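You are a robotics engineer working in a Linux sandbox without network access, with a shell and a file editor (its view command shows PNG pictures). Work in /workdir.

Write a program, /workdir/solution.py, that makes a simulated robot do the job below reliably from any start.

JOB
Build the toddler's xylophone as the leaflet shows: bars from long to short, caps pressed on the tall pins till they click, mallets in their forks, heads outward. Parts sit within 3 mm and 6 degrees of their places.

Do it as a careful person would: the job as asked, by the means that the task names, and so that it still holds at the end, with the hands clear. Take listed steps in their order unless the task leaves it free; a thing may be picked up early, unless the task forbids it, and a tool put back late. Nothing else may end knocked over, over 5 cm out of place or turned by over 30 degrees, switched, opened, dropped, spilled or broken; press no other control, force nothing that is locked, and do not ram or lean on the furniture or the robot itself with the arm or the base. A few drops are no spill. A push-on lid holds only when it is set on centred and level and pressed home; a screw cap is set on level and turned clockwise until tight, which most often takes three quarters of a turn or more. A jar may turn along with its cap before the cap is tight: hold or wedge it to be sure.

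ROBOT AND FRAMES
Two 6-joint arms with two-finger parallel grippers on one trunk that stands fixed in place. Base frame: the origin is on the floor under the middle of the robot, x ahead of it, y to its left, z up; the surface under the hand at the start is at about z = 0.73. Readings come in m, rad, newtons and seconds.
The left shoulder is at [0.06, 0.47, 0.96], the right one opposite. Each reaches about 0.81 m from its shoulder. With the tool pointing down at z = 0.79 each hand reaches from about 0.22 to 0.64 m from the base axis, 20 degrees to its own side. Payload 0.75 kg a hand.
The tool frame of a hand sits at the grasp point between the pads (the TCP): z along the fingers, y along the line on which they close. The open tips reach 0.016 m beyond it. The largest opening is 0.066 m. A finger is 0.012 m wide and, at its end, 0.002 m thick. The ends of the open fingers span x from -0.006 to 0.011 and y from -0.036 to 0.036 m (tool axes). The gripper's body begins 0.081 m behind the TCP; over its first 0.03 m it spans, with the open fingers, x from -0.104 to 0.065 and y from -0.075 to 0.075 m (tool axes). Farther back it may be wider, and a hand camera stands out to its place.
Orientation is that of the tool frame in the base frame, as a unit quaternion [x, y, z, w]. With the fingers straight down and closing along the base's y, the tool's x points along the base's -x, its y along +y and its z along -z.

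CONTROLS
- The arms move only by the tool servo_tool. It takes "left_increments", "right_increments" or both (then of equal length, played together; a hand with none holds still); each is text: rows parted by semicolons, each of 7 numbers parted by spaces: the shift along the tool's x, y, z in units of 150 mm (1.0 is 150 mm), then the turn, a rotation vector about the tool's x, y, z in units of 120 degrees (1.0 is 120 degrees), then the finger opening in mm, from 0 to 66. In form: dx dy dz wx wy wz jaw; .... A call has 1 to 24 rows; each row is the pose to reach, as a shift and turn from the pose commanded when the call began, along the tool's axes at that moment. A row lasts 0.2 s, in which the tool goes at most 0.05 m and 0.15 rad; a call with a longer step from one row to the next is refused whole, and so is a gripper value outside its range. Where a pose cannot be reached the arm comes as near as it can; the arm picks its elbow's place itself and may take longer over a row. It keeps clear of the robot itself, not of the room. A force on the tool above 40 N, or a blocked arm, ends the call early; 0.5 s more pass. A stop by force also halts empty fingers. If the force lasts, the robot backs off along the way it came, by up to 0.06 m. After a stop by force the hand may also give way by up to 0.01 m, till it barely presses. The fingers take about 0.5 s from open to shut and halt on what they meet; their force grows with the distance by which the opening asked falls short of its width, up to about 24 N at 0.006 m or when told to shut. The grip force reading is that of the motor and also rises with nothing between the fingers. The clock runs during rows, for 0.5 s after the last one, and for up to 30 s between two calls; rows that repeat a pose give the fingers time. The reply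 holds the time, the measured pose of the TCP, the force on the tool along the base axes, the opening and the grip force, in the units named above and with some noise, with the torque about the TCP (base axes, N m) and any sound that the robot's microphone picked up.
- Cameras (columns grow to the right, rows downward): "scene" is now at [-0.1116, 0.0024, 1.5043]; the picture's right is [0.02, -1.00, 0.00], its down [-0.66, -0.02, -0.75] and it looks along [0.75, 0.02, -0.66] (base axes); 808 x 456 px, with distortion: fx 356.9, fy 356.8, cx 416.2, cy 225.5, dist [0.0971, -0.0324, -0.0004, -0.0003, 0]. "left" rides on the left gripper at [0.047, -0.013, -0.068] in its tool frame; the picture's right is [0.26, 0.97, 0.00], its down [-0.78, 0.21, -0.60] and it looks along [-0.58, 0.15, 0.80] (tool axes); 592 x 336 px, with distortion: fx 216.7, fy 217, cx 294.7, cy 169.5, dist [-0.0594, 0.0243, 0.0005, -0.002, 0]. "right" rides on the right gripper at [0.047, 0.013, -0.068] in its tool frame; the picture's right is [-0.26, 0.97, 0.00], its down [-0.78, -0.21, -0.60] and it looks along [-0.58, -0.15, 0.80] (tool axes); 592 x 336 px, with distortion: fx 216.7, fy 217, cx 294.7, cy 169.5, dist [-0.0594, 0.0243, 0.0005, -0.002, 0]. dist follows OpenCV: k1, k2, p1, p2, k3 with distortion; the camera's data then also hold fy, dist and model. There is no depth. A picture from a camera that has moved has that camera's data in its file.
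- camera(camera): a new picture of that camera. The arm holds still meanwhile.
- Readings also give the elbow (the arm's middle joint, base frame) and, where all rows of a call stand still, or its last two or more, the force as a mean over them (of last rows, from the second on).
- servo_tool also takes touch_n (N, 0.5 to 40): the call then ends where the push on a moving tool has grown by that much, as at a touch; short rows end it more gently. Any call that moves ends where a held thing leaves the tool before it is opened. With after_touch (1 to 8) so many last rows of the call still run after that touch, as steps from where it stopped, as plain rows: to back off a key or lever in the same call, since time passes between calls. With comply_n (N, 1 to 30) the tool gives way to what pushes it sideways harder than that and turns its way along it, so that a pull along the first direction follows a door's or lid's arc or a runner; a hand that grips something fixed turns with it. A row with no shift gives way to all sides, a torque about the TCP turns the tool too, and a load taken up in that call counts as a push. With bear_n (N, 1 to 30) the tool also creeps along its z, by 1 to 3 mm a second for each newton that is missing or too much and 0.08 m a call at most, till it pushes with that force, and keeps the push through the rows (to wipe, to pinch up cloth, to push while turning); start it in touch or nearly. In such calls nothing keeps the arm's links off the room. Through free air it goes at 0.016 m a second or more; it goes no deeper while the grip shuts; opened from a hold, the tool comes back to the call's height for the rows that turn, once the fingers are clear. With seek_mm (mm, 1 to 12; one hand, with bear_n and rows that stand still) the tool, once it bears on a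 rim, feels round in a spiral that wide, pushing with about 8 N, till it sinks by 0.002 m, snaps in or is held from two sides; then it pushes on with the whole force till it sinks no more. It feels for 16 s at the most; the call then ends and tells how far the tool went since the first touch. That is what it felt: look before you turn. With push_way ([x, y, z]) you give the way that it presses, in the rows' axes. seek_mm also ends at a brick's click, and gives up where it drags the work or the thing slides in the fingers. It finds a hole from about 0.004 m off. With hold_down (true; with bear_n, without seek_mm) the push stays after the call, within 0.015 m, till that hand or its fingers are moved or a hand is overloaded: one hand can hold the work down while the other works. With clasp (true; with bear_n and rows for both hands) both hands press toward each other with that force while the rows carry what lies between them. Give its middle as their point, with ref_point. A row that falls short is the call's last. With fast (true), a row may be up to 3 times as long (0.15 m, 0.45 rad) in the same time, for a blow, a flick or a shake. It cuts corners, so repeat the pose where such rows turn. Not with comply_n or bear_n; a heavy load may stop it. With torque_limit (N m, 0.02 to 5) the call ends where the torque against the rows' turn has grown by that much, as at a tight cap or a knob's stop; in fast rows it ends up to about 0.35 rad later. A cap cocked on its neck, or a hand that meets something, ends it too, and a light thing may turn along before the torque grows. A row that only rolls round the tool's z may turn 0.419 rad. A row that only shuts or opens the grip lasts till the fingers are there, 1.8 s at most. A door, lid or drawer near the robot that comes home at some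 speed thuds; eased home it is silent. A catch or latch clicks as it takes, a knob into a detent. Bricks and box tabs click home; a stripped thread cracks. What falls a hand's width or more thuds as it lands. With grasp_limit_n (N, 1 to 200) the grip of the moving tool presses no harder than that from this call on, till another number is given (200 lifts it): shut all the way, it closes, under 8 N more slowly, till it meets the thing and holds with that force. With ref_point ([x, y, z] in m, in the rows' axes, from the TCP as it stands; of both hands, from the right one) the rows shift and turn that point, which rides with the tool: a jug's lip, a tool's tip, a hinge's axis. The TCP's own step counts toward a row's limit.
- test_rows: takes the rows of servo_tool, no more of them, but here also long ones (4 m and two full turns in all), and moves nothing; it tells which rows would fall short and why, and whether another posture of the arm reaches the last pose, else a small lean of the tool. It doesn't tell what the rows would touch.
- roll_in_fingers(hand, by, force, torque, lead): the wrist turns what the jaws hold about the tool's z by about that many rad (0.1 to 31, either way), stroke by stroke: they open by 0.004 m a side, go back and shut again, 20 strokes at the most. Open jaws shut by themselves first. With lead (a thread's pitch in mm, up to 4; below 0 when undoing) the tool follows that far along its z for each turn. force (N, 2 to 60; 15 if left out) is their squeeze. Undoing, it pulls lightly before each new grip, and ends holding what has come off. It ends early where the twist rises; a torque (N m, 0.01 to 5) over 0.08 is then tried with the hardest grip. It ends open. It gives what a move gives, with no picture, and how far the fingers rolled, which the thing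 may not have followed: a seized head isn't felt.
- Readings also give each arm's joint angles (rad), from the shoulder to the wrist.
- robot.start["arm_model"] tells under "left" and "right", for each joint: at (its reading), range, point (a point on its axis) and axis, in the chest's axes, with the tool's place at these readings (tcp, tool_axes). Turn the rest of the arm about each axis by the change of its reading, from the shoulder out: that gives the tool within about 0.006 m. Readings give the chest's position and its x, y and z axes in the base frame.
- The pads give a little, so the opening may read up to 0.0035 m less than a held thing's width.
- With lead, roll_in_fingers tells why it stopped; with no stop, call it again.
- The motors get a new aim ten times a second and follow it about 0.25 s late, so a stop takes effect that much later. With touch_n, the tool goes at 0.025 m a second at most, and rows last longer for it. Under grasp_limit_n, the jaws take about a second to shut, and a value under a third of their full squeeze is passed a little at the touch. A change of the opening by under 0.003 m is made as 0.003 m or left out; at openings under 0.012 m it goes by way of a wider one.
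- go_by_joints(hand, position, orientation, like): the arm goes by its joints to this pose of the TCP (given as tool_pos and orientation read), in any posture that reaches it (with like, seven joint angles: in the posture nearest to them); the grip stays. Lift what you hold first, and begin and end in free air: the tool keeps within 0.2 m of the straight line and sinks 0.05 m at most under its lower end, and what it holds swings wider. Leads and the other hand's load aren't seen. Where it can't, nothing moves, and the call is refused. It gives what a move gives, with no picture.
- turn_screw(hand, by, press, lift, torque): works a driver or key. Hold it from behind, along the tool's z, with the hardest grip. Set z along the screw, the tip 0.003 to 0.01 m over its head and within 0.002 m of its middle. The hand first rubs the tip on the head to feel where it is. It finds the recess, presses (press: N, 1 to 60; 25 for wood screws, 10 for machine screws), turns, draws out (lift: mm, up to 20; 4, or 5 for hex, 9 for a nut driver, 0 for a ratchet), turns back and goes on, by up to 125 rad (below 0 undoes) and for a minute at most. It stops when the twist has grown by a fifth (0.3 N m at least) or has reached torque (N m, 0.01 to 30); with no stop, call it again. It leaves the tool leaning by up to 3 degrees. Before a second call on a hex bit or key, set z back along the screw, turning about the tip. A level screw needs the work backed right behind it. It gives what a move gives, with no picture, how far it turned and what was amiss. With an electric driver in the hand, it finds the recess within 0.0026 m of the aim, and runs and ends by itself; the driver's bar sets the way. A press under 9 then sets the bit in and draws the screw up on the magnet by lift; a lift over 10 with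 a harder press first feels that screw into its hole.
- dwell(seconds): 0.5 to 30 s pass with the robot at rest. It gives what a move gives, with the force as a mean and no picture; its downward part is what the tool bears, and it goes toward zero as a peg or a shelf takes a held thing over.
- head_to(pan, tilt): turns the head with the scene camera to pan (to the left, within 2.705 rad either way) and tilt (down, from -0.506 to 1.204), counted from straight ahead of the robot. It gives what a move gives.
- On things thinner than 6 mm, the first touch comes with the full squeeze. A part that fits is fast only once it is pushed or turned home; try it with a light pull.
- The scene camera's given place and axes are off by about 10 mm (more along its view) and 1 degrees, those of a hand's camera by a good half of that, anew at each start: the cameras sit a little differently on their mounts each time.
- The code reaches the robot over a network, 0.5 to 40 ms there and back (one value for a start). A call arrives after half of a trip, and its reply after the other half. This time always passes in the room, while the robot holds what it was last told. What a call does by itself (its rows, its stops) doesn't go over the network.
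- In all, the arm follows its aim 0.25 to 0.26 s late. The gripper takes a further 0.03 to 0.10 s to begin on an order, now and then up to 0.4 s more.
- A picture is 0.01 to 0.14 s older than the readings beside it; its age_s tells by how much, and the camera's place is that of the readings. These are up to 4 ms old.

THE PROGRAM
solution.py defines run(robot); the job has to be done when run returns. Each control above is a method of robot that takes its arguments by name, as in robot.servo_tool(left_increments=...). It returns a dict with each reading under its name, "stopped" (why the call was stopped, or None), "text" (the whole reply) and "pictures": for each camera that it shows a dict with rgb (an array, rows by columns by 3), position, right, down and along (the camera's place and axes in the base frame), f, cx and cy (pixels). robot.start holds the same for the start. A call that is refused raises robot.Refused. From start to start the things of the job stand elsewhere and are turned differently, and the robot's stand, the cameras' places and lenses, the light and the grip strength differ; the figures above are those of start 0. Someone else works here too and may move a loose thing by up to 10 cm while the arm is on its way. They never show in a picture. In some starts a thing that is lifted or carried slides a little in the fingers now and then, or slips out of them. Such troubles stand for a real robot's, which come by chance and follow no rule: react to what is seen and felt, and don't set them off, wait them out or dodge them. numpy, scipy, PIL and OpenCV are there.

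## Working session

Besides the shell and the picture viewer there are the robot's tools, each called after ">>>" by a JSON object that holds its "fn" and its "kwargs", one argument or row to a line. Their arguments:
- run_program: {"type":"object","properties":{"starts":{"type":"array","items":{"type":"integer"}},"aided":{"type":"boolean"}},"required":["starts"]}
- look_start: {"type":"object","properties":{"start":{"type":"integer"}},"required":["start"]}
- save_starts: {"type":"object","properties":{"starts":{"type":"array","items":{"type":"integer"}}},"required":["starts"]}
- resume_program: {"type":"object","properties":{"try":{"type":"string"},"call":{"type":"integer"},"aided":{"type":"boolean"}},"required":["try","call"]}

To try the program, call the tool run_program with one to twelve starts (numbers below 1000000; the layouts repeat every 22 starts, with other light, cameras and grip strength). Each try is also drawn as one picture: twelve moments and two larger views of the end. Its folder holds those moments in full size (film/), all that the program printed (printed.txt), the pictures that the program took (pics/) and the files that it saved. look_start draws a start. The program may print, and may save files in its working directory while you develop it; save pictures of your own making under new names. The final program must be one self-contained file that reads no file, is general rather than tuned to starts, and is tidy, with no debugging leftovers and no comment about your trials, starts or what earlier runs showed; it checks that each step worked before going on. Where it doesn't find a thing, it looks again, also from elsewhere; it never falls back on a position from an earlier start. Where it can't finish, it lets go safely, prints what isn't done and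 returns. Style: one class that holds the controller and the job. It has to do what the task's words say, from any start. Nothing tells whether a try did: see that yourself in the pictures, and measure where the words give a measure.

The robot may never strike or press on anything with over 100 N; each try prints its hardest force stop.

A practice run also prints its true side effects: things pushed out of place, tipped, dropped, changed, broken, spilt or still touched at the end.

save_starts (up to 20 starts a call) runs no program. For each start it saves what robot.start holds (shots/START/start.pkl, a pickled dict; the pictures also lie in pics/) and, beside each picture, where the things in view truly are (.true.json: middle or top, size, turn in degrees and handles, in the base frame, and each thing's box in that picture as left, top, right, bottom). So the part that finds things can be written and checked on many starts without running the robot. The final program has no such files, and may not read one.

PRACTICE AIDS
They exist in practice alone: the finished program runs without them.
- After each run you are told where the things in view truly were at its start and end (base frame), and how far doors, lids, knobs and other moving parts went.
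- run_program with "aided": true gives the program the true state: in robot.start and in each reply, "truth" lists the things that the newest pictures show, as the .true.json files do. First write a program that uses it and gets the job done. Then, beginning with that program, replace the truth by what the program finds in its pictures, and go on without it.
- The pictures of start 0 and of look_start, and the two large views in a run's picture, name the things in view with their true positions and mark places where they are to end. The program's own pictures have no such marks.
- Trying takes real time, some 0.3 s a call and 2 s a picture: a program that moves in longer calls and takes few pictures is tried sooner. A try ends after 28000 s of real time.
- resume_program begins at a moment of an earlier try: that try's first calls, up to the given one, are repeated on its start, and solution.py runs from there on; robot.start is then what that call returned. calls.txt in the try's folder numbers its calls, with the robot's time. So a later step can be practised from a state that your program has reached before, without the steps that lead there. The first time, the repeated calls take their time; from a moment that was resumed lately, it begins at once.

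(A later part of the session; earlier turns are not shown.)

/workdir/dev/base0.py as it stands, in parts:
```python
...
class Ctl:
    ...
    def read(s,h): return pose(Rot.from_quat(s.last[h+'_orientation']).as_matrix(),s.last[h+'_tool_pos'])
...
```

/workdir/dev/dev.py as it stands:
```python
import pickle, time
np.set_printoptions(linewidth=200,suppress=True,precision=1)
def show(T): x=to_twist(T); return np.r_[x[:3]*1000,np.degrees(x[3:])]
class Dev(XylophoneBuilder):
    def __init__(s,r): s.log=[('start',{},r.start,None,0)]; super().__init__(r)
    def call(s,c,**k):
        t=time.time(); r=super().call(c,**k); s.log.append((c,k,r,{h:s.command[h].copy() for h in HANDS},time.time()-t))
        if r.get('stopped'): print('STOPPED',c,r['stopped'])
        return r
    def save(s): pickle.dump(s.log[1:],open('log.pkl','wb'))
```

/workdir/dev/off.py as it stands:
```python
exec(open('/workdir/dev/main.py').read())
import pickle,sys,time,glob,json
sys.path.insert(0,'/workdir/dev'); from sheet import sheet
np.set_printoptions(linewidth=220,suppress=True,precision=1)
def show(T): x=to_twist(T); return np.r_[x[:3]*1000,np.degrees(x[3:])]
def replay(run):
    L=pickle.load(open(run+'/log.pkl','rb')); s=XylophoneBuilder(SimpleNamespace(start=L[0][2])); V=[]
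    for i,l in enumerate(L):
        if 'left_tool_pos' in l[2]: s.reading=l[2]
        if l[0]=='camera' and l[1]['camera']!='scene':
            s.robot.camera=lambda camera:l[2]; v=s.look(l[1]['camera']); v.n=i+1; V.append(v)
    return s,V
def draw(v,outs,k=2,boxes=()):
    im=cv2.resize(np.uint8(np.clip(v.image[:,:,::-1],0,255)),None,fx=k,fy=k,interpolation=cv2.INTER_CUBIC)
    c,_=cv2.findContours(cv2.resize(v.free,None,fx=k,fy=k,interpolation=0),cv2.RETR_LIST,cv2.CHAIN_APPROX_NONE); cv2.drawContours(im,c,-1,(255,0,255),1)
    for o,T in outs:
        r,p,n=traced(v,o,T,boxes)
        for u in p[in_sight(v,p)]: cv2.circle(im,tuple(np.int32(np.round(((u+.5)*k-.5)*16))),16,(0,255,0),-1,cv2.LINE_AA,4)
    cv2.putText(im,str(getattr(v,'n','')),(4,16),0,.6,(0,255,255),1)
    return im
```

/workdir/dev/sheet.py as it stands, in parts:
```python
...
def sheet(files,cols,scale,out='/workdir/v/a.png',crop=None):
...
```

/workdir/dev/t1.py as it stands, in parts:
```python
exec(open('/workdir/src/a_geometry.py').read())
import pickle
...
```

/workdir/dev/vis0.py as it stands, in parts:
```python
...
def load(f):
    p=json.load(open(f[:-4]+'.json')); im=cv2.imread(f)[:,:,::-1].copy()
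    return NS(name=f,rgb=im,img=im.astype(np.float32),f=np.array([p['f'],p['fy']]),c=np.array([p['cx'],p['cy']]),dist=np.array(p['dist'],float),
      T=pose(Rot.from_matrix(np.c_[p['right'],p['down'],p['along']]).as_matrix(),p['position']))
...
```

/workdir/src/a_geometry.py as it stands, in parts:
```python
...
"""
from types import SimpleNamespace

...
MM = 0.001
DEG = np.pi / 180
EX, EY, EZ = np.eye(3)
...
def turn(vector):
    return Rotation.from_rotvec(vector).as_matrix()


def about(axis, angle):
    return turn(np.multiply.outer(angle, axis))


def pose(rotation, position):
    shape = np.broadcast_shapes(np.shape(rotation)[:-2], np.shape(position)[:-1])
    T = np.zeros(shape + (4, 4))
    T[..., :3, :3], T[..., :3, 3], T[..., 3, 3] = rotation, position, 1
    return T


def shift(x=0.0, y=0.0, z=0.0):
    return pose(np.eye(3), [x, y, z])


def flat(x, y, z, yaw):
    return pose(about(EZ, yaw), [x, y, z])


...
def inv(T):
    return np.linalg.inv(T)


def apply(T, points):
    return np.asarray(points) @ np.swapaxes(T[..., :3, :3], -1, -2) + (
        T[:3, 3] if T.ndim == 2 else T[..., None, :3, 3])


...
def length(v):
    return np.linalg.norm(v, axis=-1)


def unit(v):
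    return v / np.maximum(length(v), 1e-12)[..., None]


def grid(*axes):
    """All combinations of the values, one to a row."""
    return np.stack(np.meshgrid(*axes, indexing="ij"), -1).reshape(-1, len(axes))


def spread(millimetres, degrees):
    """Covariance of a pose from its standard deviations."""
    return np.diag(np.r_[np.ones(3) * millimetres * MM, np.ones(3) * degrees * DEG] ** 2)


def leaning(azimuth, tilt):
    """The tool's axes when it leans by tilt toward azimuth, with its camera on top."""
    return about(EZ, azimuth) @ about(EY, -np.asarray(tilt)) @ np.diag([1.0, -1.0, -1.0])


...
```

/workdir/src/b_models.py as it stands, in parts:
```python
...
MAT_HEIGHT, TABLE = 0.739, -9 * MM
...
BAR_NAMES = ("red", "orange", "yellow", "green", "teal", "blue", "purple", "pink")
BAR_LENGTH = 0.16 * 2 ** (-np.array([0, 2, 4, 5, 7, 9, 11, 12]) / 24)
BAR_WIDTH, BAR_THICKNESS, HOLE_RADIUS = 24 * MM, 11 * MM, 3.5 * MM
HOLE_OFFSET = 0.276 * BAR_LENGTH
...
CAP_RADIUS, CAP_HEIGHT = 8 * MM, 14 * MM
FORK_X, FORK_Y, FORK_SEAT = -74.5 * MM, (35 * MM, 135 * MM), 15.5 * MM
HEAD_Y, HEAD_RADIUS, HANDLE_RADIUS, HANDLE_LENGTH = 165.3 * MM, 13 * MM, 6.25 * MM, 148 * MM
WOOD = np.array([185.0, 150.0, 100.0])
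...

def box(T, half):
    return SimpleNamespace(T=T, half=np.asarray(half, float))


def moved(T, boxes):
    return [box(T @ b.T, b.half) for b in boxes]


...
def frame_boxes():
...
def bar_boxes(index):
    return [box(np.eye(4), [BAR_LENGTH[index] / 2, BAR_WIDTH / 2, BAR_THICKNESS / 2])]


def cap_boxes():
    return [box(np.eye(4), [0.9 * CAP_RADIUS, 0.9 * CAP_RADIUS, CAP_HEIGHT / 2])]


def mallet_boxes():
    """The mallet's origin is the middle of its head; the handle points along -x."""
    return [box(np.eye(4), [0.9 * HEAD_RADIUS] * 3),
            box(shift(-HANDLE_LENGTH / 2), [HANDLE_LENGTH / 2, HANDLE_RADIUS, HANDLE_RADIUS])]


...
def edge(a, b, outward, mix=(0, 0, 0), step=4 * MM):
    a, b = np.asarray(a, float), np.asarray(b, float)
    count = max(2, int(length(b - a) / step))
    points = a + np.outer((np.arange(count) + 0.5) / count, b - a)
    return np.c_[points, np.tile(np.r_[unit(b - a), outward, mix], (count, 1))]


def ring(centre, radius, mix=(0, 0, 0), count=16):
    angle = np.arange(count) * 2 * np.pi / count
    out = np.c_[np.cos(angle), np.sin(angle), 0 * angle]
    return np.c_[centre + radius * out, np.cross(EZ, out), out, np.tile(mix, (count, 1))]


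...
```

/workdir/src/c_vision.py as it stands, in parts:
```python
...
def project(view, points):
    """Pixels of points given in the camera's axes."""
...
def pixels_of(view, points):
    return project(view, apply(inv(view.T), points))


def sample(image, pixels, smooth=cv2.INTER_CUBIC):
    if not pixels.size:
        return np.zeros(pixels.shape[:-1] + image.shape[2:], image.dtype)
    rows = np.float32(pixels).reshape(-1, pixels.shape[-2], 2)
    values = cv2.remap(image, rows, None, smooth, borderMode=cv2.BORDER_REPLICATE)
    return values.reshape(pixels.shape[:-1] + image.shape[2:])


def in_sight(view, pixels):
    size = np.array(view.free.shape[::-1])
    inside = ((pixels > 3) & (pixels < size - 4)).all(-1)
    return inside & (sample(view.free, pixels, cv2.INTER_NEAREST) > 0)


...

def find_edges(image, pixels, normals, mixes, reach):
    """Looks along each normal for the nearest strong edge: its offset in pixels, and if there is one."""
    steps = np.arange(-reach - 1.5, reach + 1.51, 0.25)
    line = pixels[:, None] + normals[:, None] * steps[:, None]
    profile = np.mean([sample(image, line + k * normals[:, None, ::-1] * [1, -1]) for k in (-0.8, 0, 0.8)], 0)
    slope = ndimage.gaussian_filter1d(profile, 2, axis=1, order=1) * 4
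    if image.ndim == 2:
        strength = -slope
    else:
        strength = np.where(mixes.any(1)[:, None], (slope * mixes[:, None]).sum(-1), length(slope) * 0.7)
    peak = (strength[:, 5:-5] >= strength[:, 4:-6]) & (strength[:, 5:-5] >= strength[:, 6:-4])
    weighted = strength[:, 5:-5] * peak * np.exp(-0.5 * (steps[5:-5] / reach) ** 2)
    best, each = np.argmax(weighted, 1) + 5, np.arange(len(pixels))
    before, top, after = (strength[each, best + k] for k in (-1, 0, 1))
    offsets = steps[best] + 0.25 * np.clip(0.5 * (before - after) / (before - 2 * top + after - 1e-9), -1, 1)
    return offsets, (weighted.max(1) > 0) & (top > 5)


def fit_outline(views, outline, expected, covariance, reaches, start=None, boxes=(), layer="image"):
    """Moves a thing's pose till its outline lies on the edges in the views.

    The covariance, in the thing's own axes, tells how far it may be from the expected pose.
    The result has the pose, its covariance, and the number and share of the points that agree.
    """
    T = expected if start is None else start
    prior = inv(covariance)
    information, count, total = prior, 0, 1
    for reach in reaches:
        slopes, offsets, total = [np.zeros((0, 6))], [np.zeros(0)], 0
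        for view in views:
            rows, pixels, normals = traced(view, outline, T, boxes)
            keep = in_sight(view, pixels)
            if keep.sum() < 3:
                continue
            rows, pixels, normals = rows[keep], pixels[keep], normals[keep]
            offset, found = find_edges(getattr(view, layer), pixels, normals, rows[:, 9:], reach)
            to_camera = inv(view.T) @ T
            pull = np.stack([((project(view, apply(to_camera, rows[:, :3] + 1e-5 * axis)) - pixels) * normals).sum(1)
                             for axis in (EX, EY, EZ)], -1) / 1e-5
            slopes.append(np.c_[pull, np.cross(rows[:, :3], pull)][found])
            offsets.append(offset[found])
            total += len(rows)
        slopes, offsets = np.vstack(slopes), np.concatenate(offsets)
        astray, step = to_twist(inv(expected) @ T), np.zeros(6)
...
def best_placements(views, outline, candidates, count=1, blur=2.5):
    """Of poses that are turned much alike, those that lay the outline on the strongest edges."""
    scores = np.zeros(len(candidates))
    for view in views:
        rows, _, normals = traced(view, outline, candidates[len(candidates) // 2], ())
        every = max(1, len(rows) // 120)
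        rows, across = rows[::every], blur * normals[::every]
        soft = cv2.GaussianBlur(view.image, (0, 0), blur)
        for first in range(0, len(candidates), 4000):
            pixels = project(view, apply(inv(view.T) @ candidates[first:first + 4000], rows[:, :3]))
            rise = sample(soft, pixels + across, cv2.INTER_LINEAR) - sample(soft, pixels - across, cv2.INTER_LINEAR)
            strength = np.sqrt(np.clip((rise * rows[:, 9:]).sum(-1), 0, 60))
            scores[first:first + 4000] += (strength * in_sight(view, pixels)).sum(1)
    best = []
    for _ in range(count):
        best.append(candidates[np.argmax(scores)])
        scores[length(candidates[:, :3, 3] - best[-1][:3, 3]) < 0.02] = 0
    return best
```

View /workdir/v/a.png

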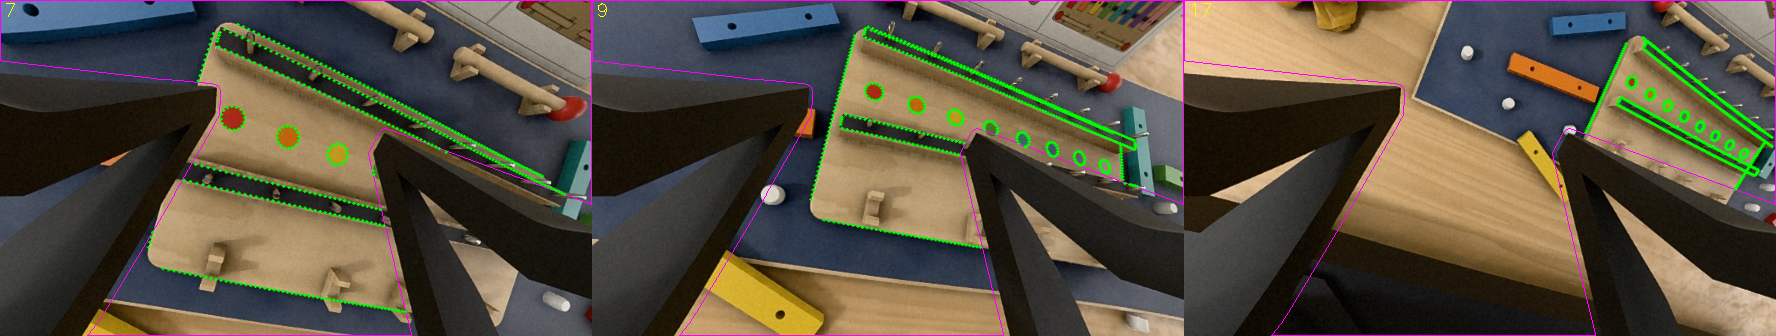

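```bash
cd /workdir; python3 - <<'E'
p='src/b_models.py'; s=open(p).read()
s=s.replace('''

def box(T, half):''','''BAR_HUES = np.array([9, 27.5, 44.4, 88, 167, 208.5, 292, 359])
BAR_SATURATIONS = np.array([0.86, 0.82, 0.71, 0.59, 0.54, 0.42, 0.34, 0.31])
BAR_CHROMAS = np.array([145, 160, 150, 72, 68, 60, 42, 62])


def box(T, half):''',1)
s=s.rstrip('\n')+'''


def bar_outline(index, eye):
    half = np.array([BAR_LENGTH[index], BAR_WIDTH, BAR_THICKNESS]) / 2
    rows = []
    for along, first, second in ((0, 1, 2), (1, 2, 0), (2, 0, 1)):
        for signs in grid((1, -1), (1, -1)):
            out = np.zeros(3)
            out[[first, second]] = signs
            facing = (eye - out * half) * out > 0
            if facing.sum() == 1:
                reach = np.eye(3)[along] * (half - 1.5 * MM)
                rows.append(edge(out * half - reach, out * half + reach, out, step=(3 if along == 0 else 1.5) * MM))
    for end in (1, -1):
        rows.append(ring([end * HOLE_OFFSET[index], 0, np.copysign(half[2], eye[2])], HOLE_RADIUS, count=14))
    return np.vstack(rows)


def rod_outline(eye, radius, low, high, count, step):
    """The silhouette of a cylinder along z."""
    rows = []
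    for end, z in ((-1, low), (1, high)):
        rim = ring([0, 0, z], radius, count=count)
        rim = rim[(((eye - rim[:, :3]) * rim[:, 6:9]).sum(1) > 0) != ((eye[2] - z) * end > 0)]
        rim[:, 8] = end
        rows.append(rim)
    if length(eye[:2]) > radius:
        for angle in np.arctan2(eye[1], eye[0]) + np.array([1, -1]) * np.arccos(radius / length(eye[:2])):
            out = np.array([np.cos(angle), np.sin(angle), 0])
            rows.append(edge(radius * out + low * EZ, radius * out + high * EZ, out, step=step))
    return np.vstack(rows)


def cap_outline(eye):
    """A cap's hole is at its -z end."""
    return rod_outline(eye, CAP_RADIUS, -CAP_HEIGHT / 2, CAP_HEIGHT / 2, 40, 2.5 * MM)


def mallet_outline(eye):
    lying = about(EY, -90 * DEG)
    handle = rod_outline(eye @ lying, HANDLE_RADIUS, HEAD_RADIUS + 2 * MM, HANDLE_LENGTH, 20, 2.5 * MM)
    handle = handle[handle[:, 2] > HEAD_RADIUS + 2.5 * MM]
    sine = HEAD_RADIUS / length(eye)
    head = ring([0, 0, HEAD_RADIUS * sine], HEAD_RADIUS * np.sqrt(1 - sine ** 2), count=48)
    facing = turn(unit(np.cross(EZ, eye)) * np.arccos(unit(eye)[2]))
    return np.vstack([(rows.reshape(-1, 4, 3) @ R.T).reshape(-1, 12) for rows, R in ((handle, lying), (head, facing))])


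def new_part(kind, index=None):
    """A part's pose T is None while it isn't known. Its seat is set once it has been put in place."""
    name, boxes, outline, width = {
        "bar": lambda: (BAR_NAMES[index] + " bar", bar_boxes(index), partial(bar_outline, index), BAR_WIDTH),
        "cap": lambda: ("cap", cap_boxes(), cap_outline, 2 * CAP_RADIUS),
        "mallet": lambda: ("mallet", mallet_boxes(), mallet_outline, 2 * HEAD_RADIUS)}[kind]()
    return SimpleNamespace(kind=kind, index=index, name=name, boxes=boxes, outline=outline, width=width,
                           T=None, seat=None, quality=0)
'''
open(p,'w').write(s)
p='src/a_geometry.py'; s=open(p).read()
s=s.replace("from types import","from functools import partial\nfrom types import")
s=s.replace('''def leaning(''','''def spread_in(R, millimetres, degrees):
    """The same in a thing's own axes R, from standard deviations along the outer axes."""
    both = np.kron(np.eye(2), R[:3, :3])
    return both.T @ spread(np.array(millimetres), np.array(degrees)) @ both


def leaning(''')
open(p,'w').write(s)
p='src/c_vision.py'; s=open(p).read()
s=s.replace('''def sample(''','''def on_level(view, pixels, height):
    """The points at that height which the pixels show."""
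    normalized = (np.float64(pixels).reshape(-1, 1, 2) - view.centre) / view.focal
    rays = cv2.undistortPoints(normalized, np.eye(3), np.asarray(view.lens))[:, 0]
    rays = np.c_[rays, np.ones(len(rays))] @ view.T[:3, :3].T
    return view.T[:3, 3] + rays * ((height - view.T[2, 3]) / np.minimum(rays[:, 2], -0.02))[:, None]


def sample(''',1)
s=s.replace('''            strength = np.sqrt(np.clip((rise * rows[:, 9:]).sum(-1), 0, 60))
''','''            strength = np.sqrt(np.clip(steepness(rise, rows[:, 9:]), 0, 60))
''')
s=s.replace('''    if image.ndim == 2:
        strength = -slope
    else:
        strength = np.where(mixes.any(1)[:, None], (slope * mixes[:, None]).sum(-1), length(slope) * 0.7)
''','''    strength = steepness(slope, mixes[:, None])
''')
s=s.replace('''def find_edges(''','''def steepness(change, mixes):
    return np.where(mixes.any(-1), (change * mixes).sum(-1), length(change) * 0.7)


def find_edges(''')
s=s.replace(', boxes=(), layer="image"):',', boxes=()):').replace("getattr(view, layer)","view.image")
s=s.rstrip('\n')+'''


# ---------------------------------------------------------------- finding the parts

def colouring(rgb):
    """Hue in degrees, chroma and saturation."""
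    red, green, blue = np.moveaxis(rgb, -1, 0)
    first, second = red - (green + blue) / 2, 0.866 * (green - blue)
    return np.degrees(np.arctan2(second, first)), np.hypot(first, second), 1 - rgb.min(-1) / (rgb.max(-1) + 1)


def hue_gap(first, second):
    return abs((first - second + 180) % 360 - 180)


def colour_at(view, points):
    """The middling colour of those of the points that are in sight, or None."""
    pixels = pixels_of(view, points)
    pixels = pixels[in_sight(view, pixels)]
    return np.median(sample(view.image, pixels, cv2.INTER_LINEAR), 0) if len(pixels) > 2 else None


def patches(view, mask, height):
    """The patches of a mask, laid on a level: middle, heading, length, width and area of each."""
    mask = cv2.morphologyEx(np.uint8(mask) & view.free, cv2.MORPH_OPEN, np.ones((3, 3), np.uint8))
    for contour in cv2.findContours(mask, cv2.RETR_EXTERNAL, cv2.CHAIN_APPROX_SIMPLE)[0]:
        if cv2.contourArea(contour) > 20:
            points = np.float32(on_level(view, contour, height)[:, :2] / MM)
            middle, sides, angle = cv2.minAreaRect(points)
            if length(np.array(middle) * MM - view.T[:2, 3]) < 1.7 * (view.T[2, 3] - height):
                yield SimpleNamespace(middle=np.array(middle) * MM, heading=(angle + 90 * (sides[1] > sides[0])) * DEG,
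                                      long=max(sides) * MM, wide=min(sides) * MM, area=cv2.contourArea(points) * MM ** 2)


def bar_named(view, index, T):
    """Tells whether the face that a bar at T would show has that bar's colour."""
    eye = apply(inv(T), view.T[:3, 3])
    face = grid(np.linspace(-0.45, 0.45, 24) * BAR_LENGTH[index], (-7 * MM, 7 * MM), [np.copysign(5 * MM, eye[2])])
    colour = colour_at(view, apply(T, face))
    if colour is None:
        return False
    hue, chroma, saturation = colouring(colour)
    gaps = np.hypot(hue_gap(hue, BAR_HUES) / 12, (saturation - BAR_SATURATIONS) / 0.3)
    return gaps.argmin() == index and gaps.min() < 2.5 and chroma > 0.45 * BAR_CHROMAS[index]


def bar_guesses(view, index, floor):
    """Poses where patches of the bar's colour and shape lie, best first."""
    hue, chroma, _ = view.colours
    near = hue_gap(hue, BAR_HUES[index]) < (11, 8, 9, 30, 22, 16, 35, 18)[index]
    guesses, full = [], BAR_LENGTH[index]
    for level in (1.1, 0.9, 0.72, 0.55, 0.4):
        for patch in patches(view, near & (chroma > level * BAR_CHROMAS[index]), BAR_THICKNESS):
            if 0.04 < patch.long < full + 0.025 and 0.016 < patch.wide < 0.045 and patch.area > 0.6 * patch.long * patch.wide:
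                guesses.append((abs(patch.long - full) / 3 + abs(patch.wide - BAR_WIDTH), patch))
    taken = []
    for _, patch in sorted(guesses, key=lambda guess: guess[0]):
        if all(length(patch.middle - other) > 0.025 for other in taken):
            taken.append(patch.middle)
            height = floor(patch.middle) + BAR_THICKNESS
            top = on_level(view, pixels_of(view, np.r_[patch.middle, BAR_THICKNESS]), height)[0]
            slack = max(full - patch.long, 0) / 2 + 6 * MM
            moves = grid(np.arange(-slack, slack, 1.5 * MM), np.arange(-6, 7, 1.5) * MM, np.arange(-4, 5, 2) * DEG)
            around = flat(*top[:2], height - BAR_THICKNESS / 2, patch.heading) @ pose(about(EZ, moves[:, 2]), moves * [1, 1, 0])
            yield best_placements([view], partial(bar_outline, index), around, blur=1.3)[0]


def cap_coloured(view, T):
    """Tells whether a cap at T would be whitish, and stand out from what is round it."""
    across = ring(np.zeros(3), 1, count=16)[:, :3] @ view.T[:3, :3].T
    inside = colour_at(view, T[:3, 3] + 5 * MM * across)
    pixels = pixels_of(view, T[:3, 3] + 15 * MM * across)
    if inside is None or not (inside[2] > 0.7 * inside[1] > 60 and 0.82 * inside[0] < inside[1] < 1.1 * inside[0]):
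        return False
    return (length(sample(view.image, pixels, cv2.INTER_LINEAR) - inside) > 25).mean() > 0.7


def cap_guesses(view, floor):
    """Places of whitish spots of a cap's size."""
    white, taken = view.smooth.min(-1), []
    pale = view.colours[2] < 0.33
    for level in (95, 120, 145, 170):
        for patch in patches(view, pale & (white > level), CAP_HEIGHT / 2):
            if 9 * MM < patch.wide < 24 * MM and patch.long < 40 * MM and all(length(patch.middle - other) > 0.012 for other in taken):
                taken.append(patch.middle)
                seen = pixels_of(view, np.r_[patch.middle, CAP_HEIGHT / 2])
                yield on_level(view, seen, floor(patch.middle) + CAP_HEIGHT / 2)[0]


def hole_shown(view, T):
    """Looks at the end of a cap that faces the camera: has it a hole? None if no end can be seen."""
    eye = apply(inv(T), view.T[:3, 3])
    middle = np.copysign(CAP_HEIGHT / 2, eye[2]) * EZ
    if abs(unit(eye - middle)[2]) < 0.35 or not in_sight(view, pixels_of(view, apply(T, [middle])))[0]:
        return None
    spots = apply(T, middle + grid(*[np.arange(-2, 2.1, 0.5) * MM] * 2, [0]))
    rim = colour_at(view, apply(T, ring(middle, 5.5 * MM)[:, :3]))
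    return None if rim is None else bool(sample(view.image, pixels_of(view, spots)).sum(-1).min() < 0.7 * rim.sum())


def mallet_guesses(view, floor):
    """Poses of mallets with their heads at round red patches."""
    hue, chroma, saturation = view.colours
    for patch in patches(view, (hue_gap(hue, 6) < 13) & (saturation > 0.5) & (chroma > 45), FORK_SEAT):
        if 16 * MM < patch.wide < 36 * MM and patch.long < 50 * MM:
            height = floor(patch.middle) + FORK_SEAT
            head = on_level(view, pixels_of(view, np.r_[patch.middle, FORK_SEAT]), height)[0]
            turned = pose(about(EZ, np.arange(0, 360, 1.5) * DEG), head)
            pixels = project(view, apply(inv(view.T) @ turned, grid(-np.arange(0.02, 0.14, 0.005), (0, 0.011, -0.011), [0])))
            warmth = (sample(view.smooth, pixels, cv2.INTER_LINEAR) @ [1, 0.5, -1]).reshape(len(turned), -1, 3)
            ridge = np.clip(warmth[..., 0] - warmth[..., 1:].max(-1), -10, 40) * in_sight(view, pixels)[:, ::3]
            yield turned[ridge.sum(1).argmax()]
'''
open(p,'w').write(s)
E
cat > dev/t13.py <<'E'
exec(open('/workdir/dev/off.py').read())
C=pickle.load(open('dev/cal.pkl','rb')); ims=[]
sel=[int(a) for a in sys.argv[1:]]
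for S,(st,db,mt,V) in C.items():
    if S==14 or (sel and S not in sel): continue
    F=flat(st[30],st[31],0,st[32])
    def floor(p):
        x,y,_=apply(inv(F),np.r_[p,0]); return 0 if -.139<x<.203 and abs(y)<.455 else TABLE
    found=[]; t=time.time()
    for k,v in enumerate(V):
        v.image=np.float32(v.image*WOOD/np.median([w.wood for w in V if w.hand==v.hand and w.wood is not None],0))
        v.smooth=cv2.GaussianBlur(v.image,(0,0),1); v.colours=colouring(v.smooth); outs=[]
        ok=lambda p:.2<p[0]<.8 and abs(p[1])<.65 and not (p[0]>st[30]+.21 and abs(p[1]-st[31])<.2)
        for i in range(8):
            o=partial(bar_outline,i)
            for T in bar_guesses(v,i,floor):
                if not ok(T[:3,3]): continue
                f=fit_outline([v],o,T,spread(np.array([8,8,4]),np.array([2,2,5])),(3,2,1.5,1.5),boxes=moved(F,frame_boxes()))
                nm=bar_named(v,i,f.T)
                if f.share>.5 and nm and f.count>30: outs.append((o,f.T)); found.append((BAR_NAMES[i],k,f))
        for c in cap_guesses(v,floor):
            if not ok(c): continue
            T=shift(*c); f=fit_outline([v],cap_outline,T,spread(np.array([6,6,3]),.1),(3,2,1.5,1.5))
            if f.share>.5 and f.count>20 and cap_coloured(v,f.T): outs.append((cap_outline,f.T)); found.append(('cap' if not hole_shown(v,f.T) else 'CAP',k,f))
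        for T in mallet_guesses(v,floor):
            if not ok(T[:3,3]): continue
            f=fit_outline([v],mallet_outline,T,spread(np.array([6,6,3]),np.array([.1,2,4])),(3,2,1.5,1.5))
            if f.share>.5 and f.count>40: outs.append((mallet_outline,f.T)); found.append(('mallet',k,f))
        ims.append(draw(v,outs,1))
    print('start',S,'%.1f s'%(time.time()-t)); G=[]
    for n,k,f in found:
        for g in G:
            if g[0][0].lower()==n.lower() and length(g[0][2].T[:2,3]-f.T[:2,3])<.018: g.append((n,k,f)); break
        else: G.append([(n,k,f)])
    for g in sorted(G,key=lambda g:g[0][0].lower()):
        b=max(g,key=lambda x:x[2].count*x[2].share); print('  ',b[0],b[2].T[:3,3]*1000,' '.join('%d:%d'%(k,100*f.share)+'^'*(n=='CAP') for n,k,f in g))
sheet(ims[:14],3,.9)
E
dev/mk.sh dev/dev.py dev/x3.py; python3 dev/t13.py 2 11
```

```text
913 solution.py
start 11 6.6 s
   blue [585.4 365.6   1.3] 0:98 3:100 4:100 6:82
   cap [435.7 337.2   3.6] 4:92 5:100 6:100
   cap [458.7 288.1   3.1] 4:100 5:100 6:100
   cap [461.5 406.    2.6] 4:100 5:100 6:100
   cap [717.2 284.8  -2.4] 4:84 5:76
   cap [ 555.4 -389.4    3.1] 7:64 12:100
   cap [ 329.9 -366.8   -1.4] 11:66 13:90
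   cap [ 416.6 -285.2    3.5] 11:100 12:100 13:100
   cap [ 668.  -376.4    4.1] 11:100 12:90
   cap [547.4   6.5   9.1] 13:52
   green [ 586.3 -437.4    3.7] 12:99
   mallet [ 666.3 -149.3   14.4] 0:92 1:83 7:91 9:86 11:95
   mallet [665.9 183.4  13.3] 0:92 2:90 4:94 7:90
   orange [585.3 252.9   2.7] 0:100 1:100 2:98 3:100 4:100 6:97 7:100
   pink [588.1 312.    2.8] 0:100 2:100 3:100 4:97 6:93 7:100
   purple [ 444.3 -380.7    4.9] 11:64 12:100 13:100
   red [ 587.9 -275.     3.8] 0:100 7:100 7:100 8:100 9:96 9:96 10:100 11:99 13:80
   teal [ 588.5 -219.6    3. ] 0:100 1:100 2:98 7:100 7:100 8:100 9:98 10:97 11:100 13:90
   yellow [554.6 451.1   3.5] 4:100 5:96
start 2 5.9 s
   blue [644.5 354.5   2.7] 4:97
   cap [401.5  49.1   3.9] 0:100 1:84 2:100 3:98 7:100 8:81 13:96
   cap [509.4 356.3   4.1] 0:100 3:86 4:100 5:100 6:100 7:82
   cap [727.1 308.5   6.1] 4:62 5:68
   cap [546.2 427.9   2.9] 5:100 6:90
   cap [ 467.4 -368.9    6.3] 7:82 11:98 12:100 13:100
   CAP [ 348.4 -253.    -4.5] 10:82^ 11:85 13:88^
   cap [ 478.  -228.5    4.5] 11:100 13:100
   cap [ 680.9 -489.    -5.9] 11:74 12:74
   green [ 600.6 -335.7    1.7] 0:98 7:92 9:89 9:89 10:95 11:86
   mallet [ 683.9 -154.1   10.6] 0:92 1:85 7:89 11:91
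   mallet [677.9 177.8  13.2] 4:95 7:89 8:80
   orange [597.4 248.8   4.2] 0:100 1:100 2:99 3:100 4:98 6:100 7:95
   pink [463.1 425.8   4.4] 5:98 6:91
   purple [ 582.3 -426.1    3.9] 12:84
   red [ 596.4 -276.2    4.1] 0:100 7:88 7:88 8:97 9:91 9:91 10:93 11:92 13:82
   teal [ 600.1 -220.5    3.5] 0:99 7:90 8:93 9:88 9:88 10:89 11:85 13:73
   yellow [647.7 409.8   4. ] 4:100 5:94
```

```bash
cd /workdir && ls -la . src dev runs && wc -l src/*.py && cat dev/mk.sh
```

```text
.:
total 88
drwxr-xr-x 10 agent agent  4096 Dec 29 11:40 .
drwxr-xr-x 22 root  root   4096 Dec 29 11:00 ..
drwxr-xr-x  2 agent agent  4096 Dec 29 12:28 __pycache__
drwxr-xr-x  2 agent agent  4096 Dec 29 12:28 dev
drwxr-xr-x  2 agent agent  4096 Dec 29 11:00 pics
drwxr-xr-x 20 agent agent  4096 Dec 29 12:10 runs
drwxr-xr-x 24 agent agent  4096 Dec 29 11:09 shots
-rw-r--r--  1 agent agent 46359 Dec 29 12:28 solution.py
drwxr-xr-x  2 agent agent  4096 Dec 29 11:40 src
drwxr-xr-x  3 agent agent  4096 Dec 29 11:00 start0
drwxr-xr-x  2 agent agent  4096 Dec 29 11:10 v

dev:
total 137044
drwxr-xr-x  2 agent agent      4096 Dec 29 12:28 .
drwxr-xr-x 10 agent agent      4096 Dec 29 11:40 ..
-rw-r--r--  1 agent agent       994 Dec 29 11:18 a1.py
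-rw-r--r--  1 agent agent       714 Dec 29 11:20 a2.py
-rw-r--r--  1 agent agent      1359 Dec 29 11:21 a3.py
-rw-r--r--  1 agent agent      1701 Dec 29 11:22 a4.py
-rw-r--r--  1 agent agent       526 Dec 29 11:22 a5.py
-rw-r--r--  1 agent agent      1904 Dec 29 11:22 a6.py
-rw-r--r--  1 agent agent      1324 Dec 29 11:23 a7.py
-rw-r--r--  1 agent agent       568 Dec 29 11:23 a8.py
-rw-r--r--  1 agent agent      2501 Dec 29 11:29 a9.py
-rw-r--r--  1 agent agent      5403 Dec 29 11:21 ba1.pkl
-rw-r--r--  1 agent agent      5850 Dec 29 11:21 ba1.py
-rw-r--r--  1 agent agent      4201 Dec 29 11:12 base0.py
-rw-r--r--  1 agent agent 111568650 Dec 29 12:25 cal.pkl
-rw-r--r--  1 agent agent      1174 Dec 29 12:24 cal.py
-rw-r--r--  1 agent agent       544 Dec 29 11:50 dev.py
-rw-r--r--  1 agent agent      1284 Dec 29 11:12 e1.py
-rw-r--r--  1 agent agent      1407 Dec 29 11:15 e2.py
-rw-r--r--  1 agent agent      1381 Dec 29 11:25 e3.py
-rw-r--r--  1 agent agent      8043 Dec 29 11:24 fing.pkl
-rw-r--r--  1 agent agent      1785 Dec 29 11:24 fing.py
-rw-r--r--  1 agent agent      3707 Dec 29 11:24 fing2.py
-rw-r--r--  1 agent agent  28458261 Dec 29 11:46 grip.pkl
-rw-r--r--  1 agent agent     44205 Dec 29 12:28 main.py
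-rwxr-xr-x  1 agent agent       200 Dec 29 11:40 mk.sh
-rw-r--r--  1 agent agent      1183 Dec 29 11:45 off.py
-rw-r--r--  1 agent agent       802 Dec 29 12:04 plot.py
-rw-r--r--  1 agent agent     59447 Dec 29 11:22 recs.pkl
-rw-r--r--  1 agent agent       793 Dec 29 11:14 sheet.py
-rw-r--r--  1 agent agent       732 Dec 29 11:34 t1.py
-rw-r--r--  1 agent agent       878 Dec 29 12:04 t10.py
-rw-r--r--  1 agent agent       899 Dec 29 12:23 t11.py
-rw-r--r--  1 agent agent       608 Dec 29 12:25 t12.py
-rw-r--r--  1 agent agent      2272 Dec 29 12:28 t13.py
-rw-r--r--  1 agent agent       815 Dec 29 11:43 t2.py
-rw-r--r--  1 agent agent      1233 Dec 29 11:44 t3.py
-rw-r--r--  1 agent agent      1114 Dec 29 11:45 t4.py
-rw-r--r--  1 agent agent      1360 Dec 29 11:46 t5.py
-rw-r--r--  1 agent agent      1144 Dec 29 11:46 t6.py
-rw-r--r--  1 agent agent      1935 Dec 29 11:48 t7.py
-rw-r--r--  1 agent agent       772 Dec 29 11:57 t8.py
-rw-r--r--  1 agent agent       482 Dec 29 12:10 t9.py
-rw-r--r--  1 agent agent      2057 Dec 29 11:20 vis0.py
-rw-r--r--  1 agent agent      2174 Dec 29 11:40 x1.py
-rw-r--r--  1 agent agent      1440 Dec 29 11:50 x2.py
-rw-r--r--  1 agent agent      1610 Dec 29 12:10 x3.py

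runs:
total 80
drwxr-xr-x 20 agent agent 4096 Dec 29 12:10 .
drwxr-xr-x 10 agent agent 4096 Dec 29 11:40 ..
drwxr-xr-x  3 agent agent 4096 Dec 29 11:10 003_start18
drwxr-xr-x  4 agent agent 4096 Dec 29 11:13 004_start0
drwxr-xr-x  4 agent agent 4096 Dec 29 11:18 005_start0
drwxr-xr-x  4 agent agent 4096 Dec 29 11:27 006_start11
drwxr-xr-x  4 agent agent 4096 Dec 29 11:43 007_start3
drwxr-xr-x  4 agent agent 4096 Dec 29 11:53 008_start0
drwxr-xr-x  4 agent agent 4096 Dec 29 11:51 008_start11
drwxr-xr-x  4 agent agent 4096 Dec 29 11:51 008_start12
drwxr-xr-x  4 agent agent 4096 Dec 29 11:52 008_start14
drwxr-xr-x  4 agent agent 4096 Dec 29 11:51 008_start15
drwxr-xr-x  4 agent agent 4096 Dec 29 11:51 008_start17
drwxr-xr-x  4 agent agent 4096 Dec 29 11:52 008_start2
drwxr-xr-x  4 agent agent 4096 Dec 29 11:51 008_start20
drwxr-xr-x  4 agent agent 4096 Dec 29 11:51 008_start5
drwxr-xr-x  4 agent agent 4096 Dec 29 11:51 008_start8
drwxr-xr-x  4 agent agent 4096 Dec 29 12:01 009_start0
drwxr-xr-x  4 agent agent 4096 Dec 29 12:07 010_start0
drwxr-xr-x  4 agent agent 4096 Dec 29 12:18 011_start0

src:
total 60
drwxr-xr-x  2 agent agent  4096 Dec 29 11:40 .
drwxr-xr-x 10 agent agent  4096 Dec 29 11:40 ..
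-rw-r--r--  1 agent agent  4799 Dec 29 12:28 a_geometry.py
-rw-r--r--  1 agent agent 10738 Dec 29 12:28 b_models.py
-rw-r--r--  1 agent agent 14245 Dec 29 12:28 c_vision.py
-rw-r--r--  1 agent agent 14423 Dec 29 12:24 d_control.py
  138 src/a_geometry.py
  212 src/b_models.py
  268 src/c_vision.py
  263 src/d_control.py
  881 total
#!/bin/bash
# builds solution.py from src/, with optional dev tails
cd /workdir; cat src/*.py > dev/main.py; cat dev/main.py "$@" > solution.py; python3 -m py_compile solution.py && wc -l solution.py
```

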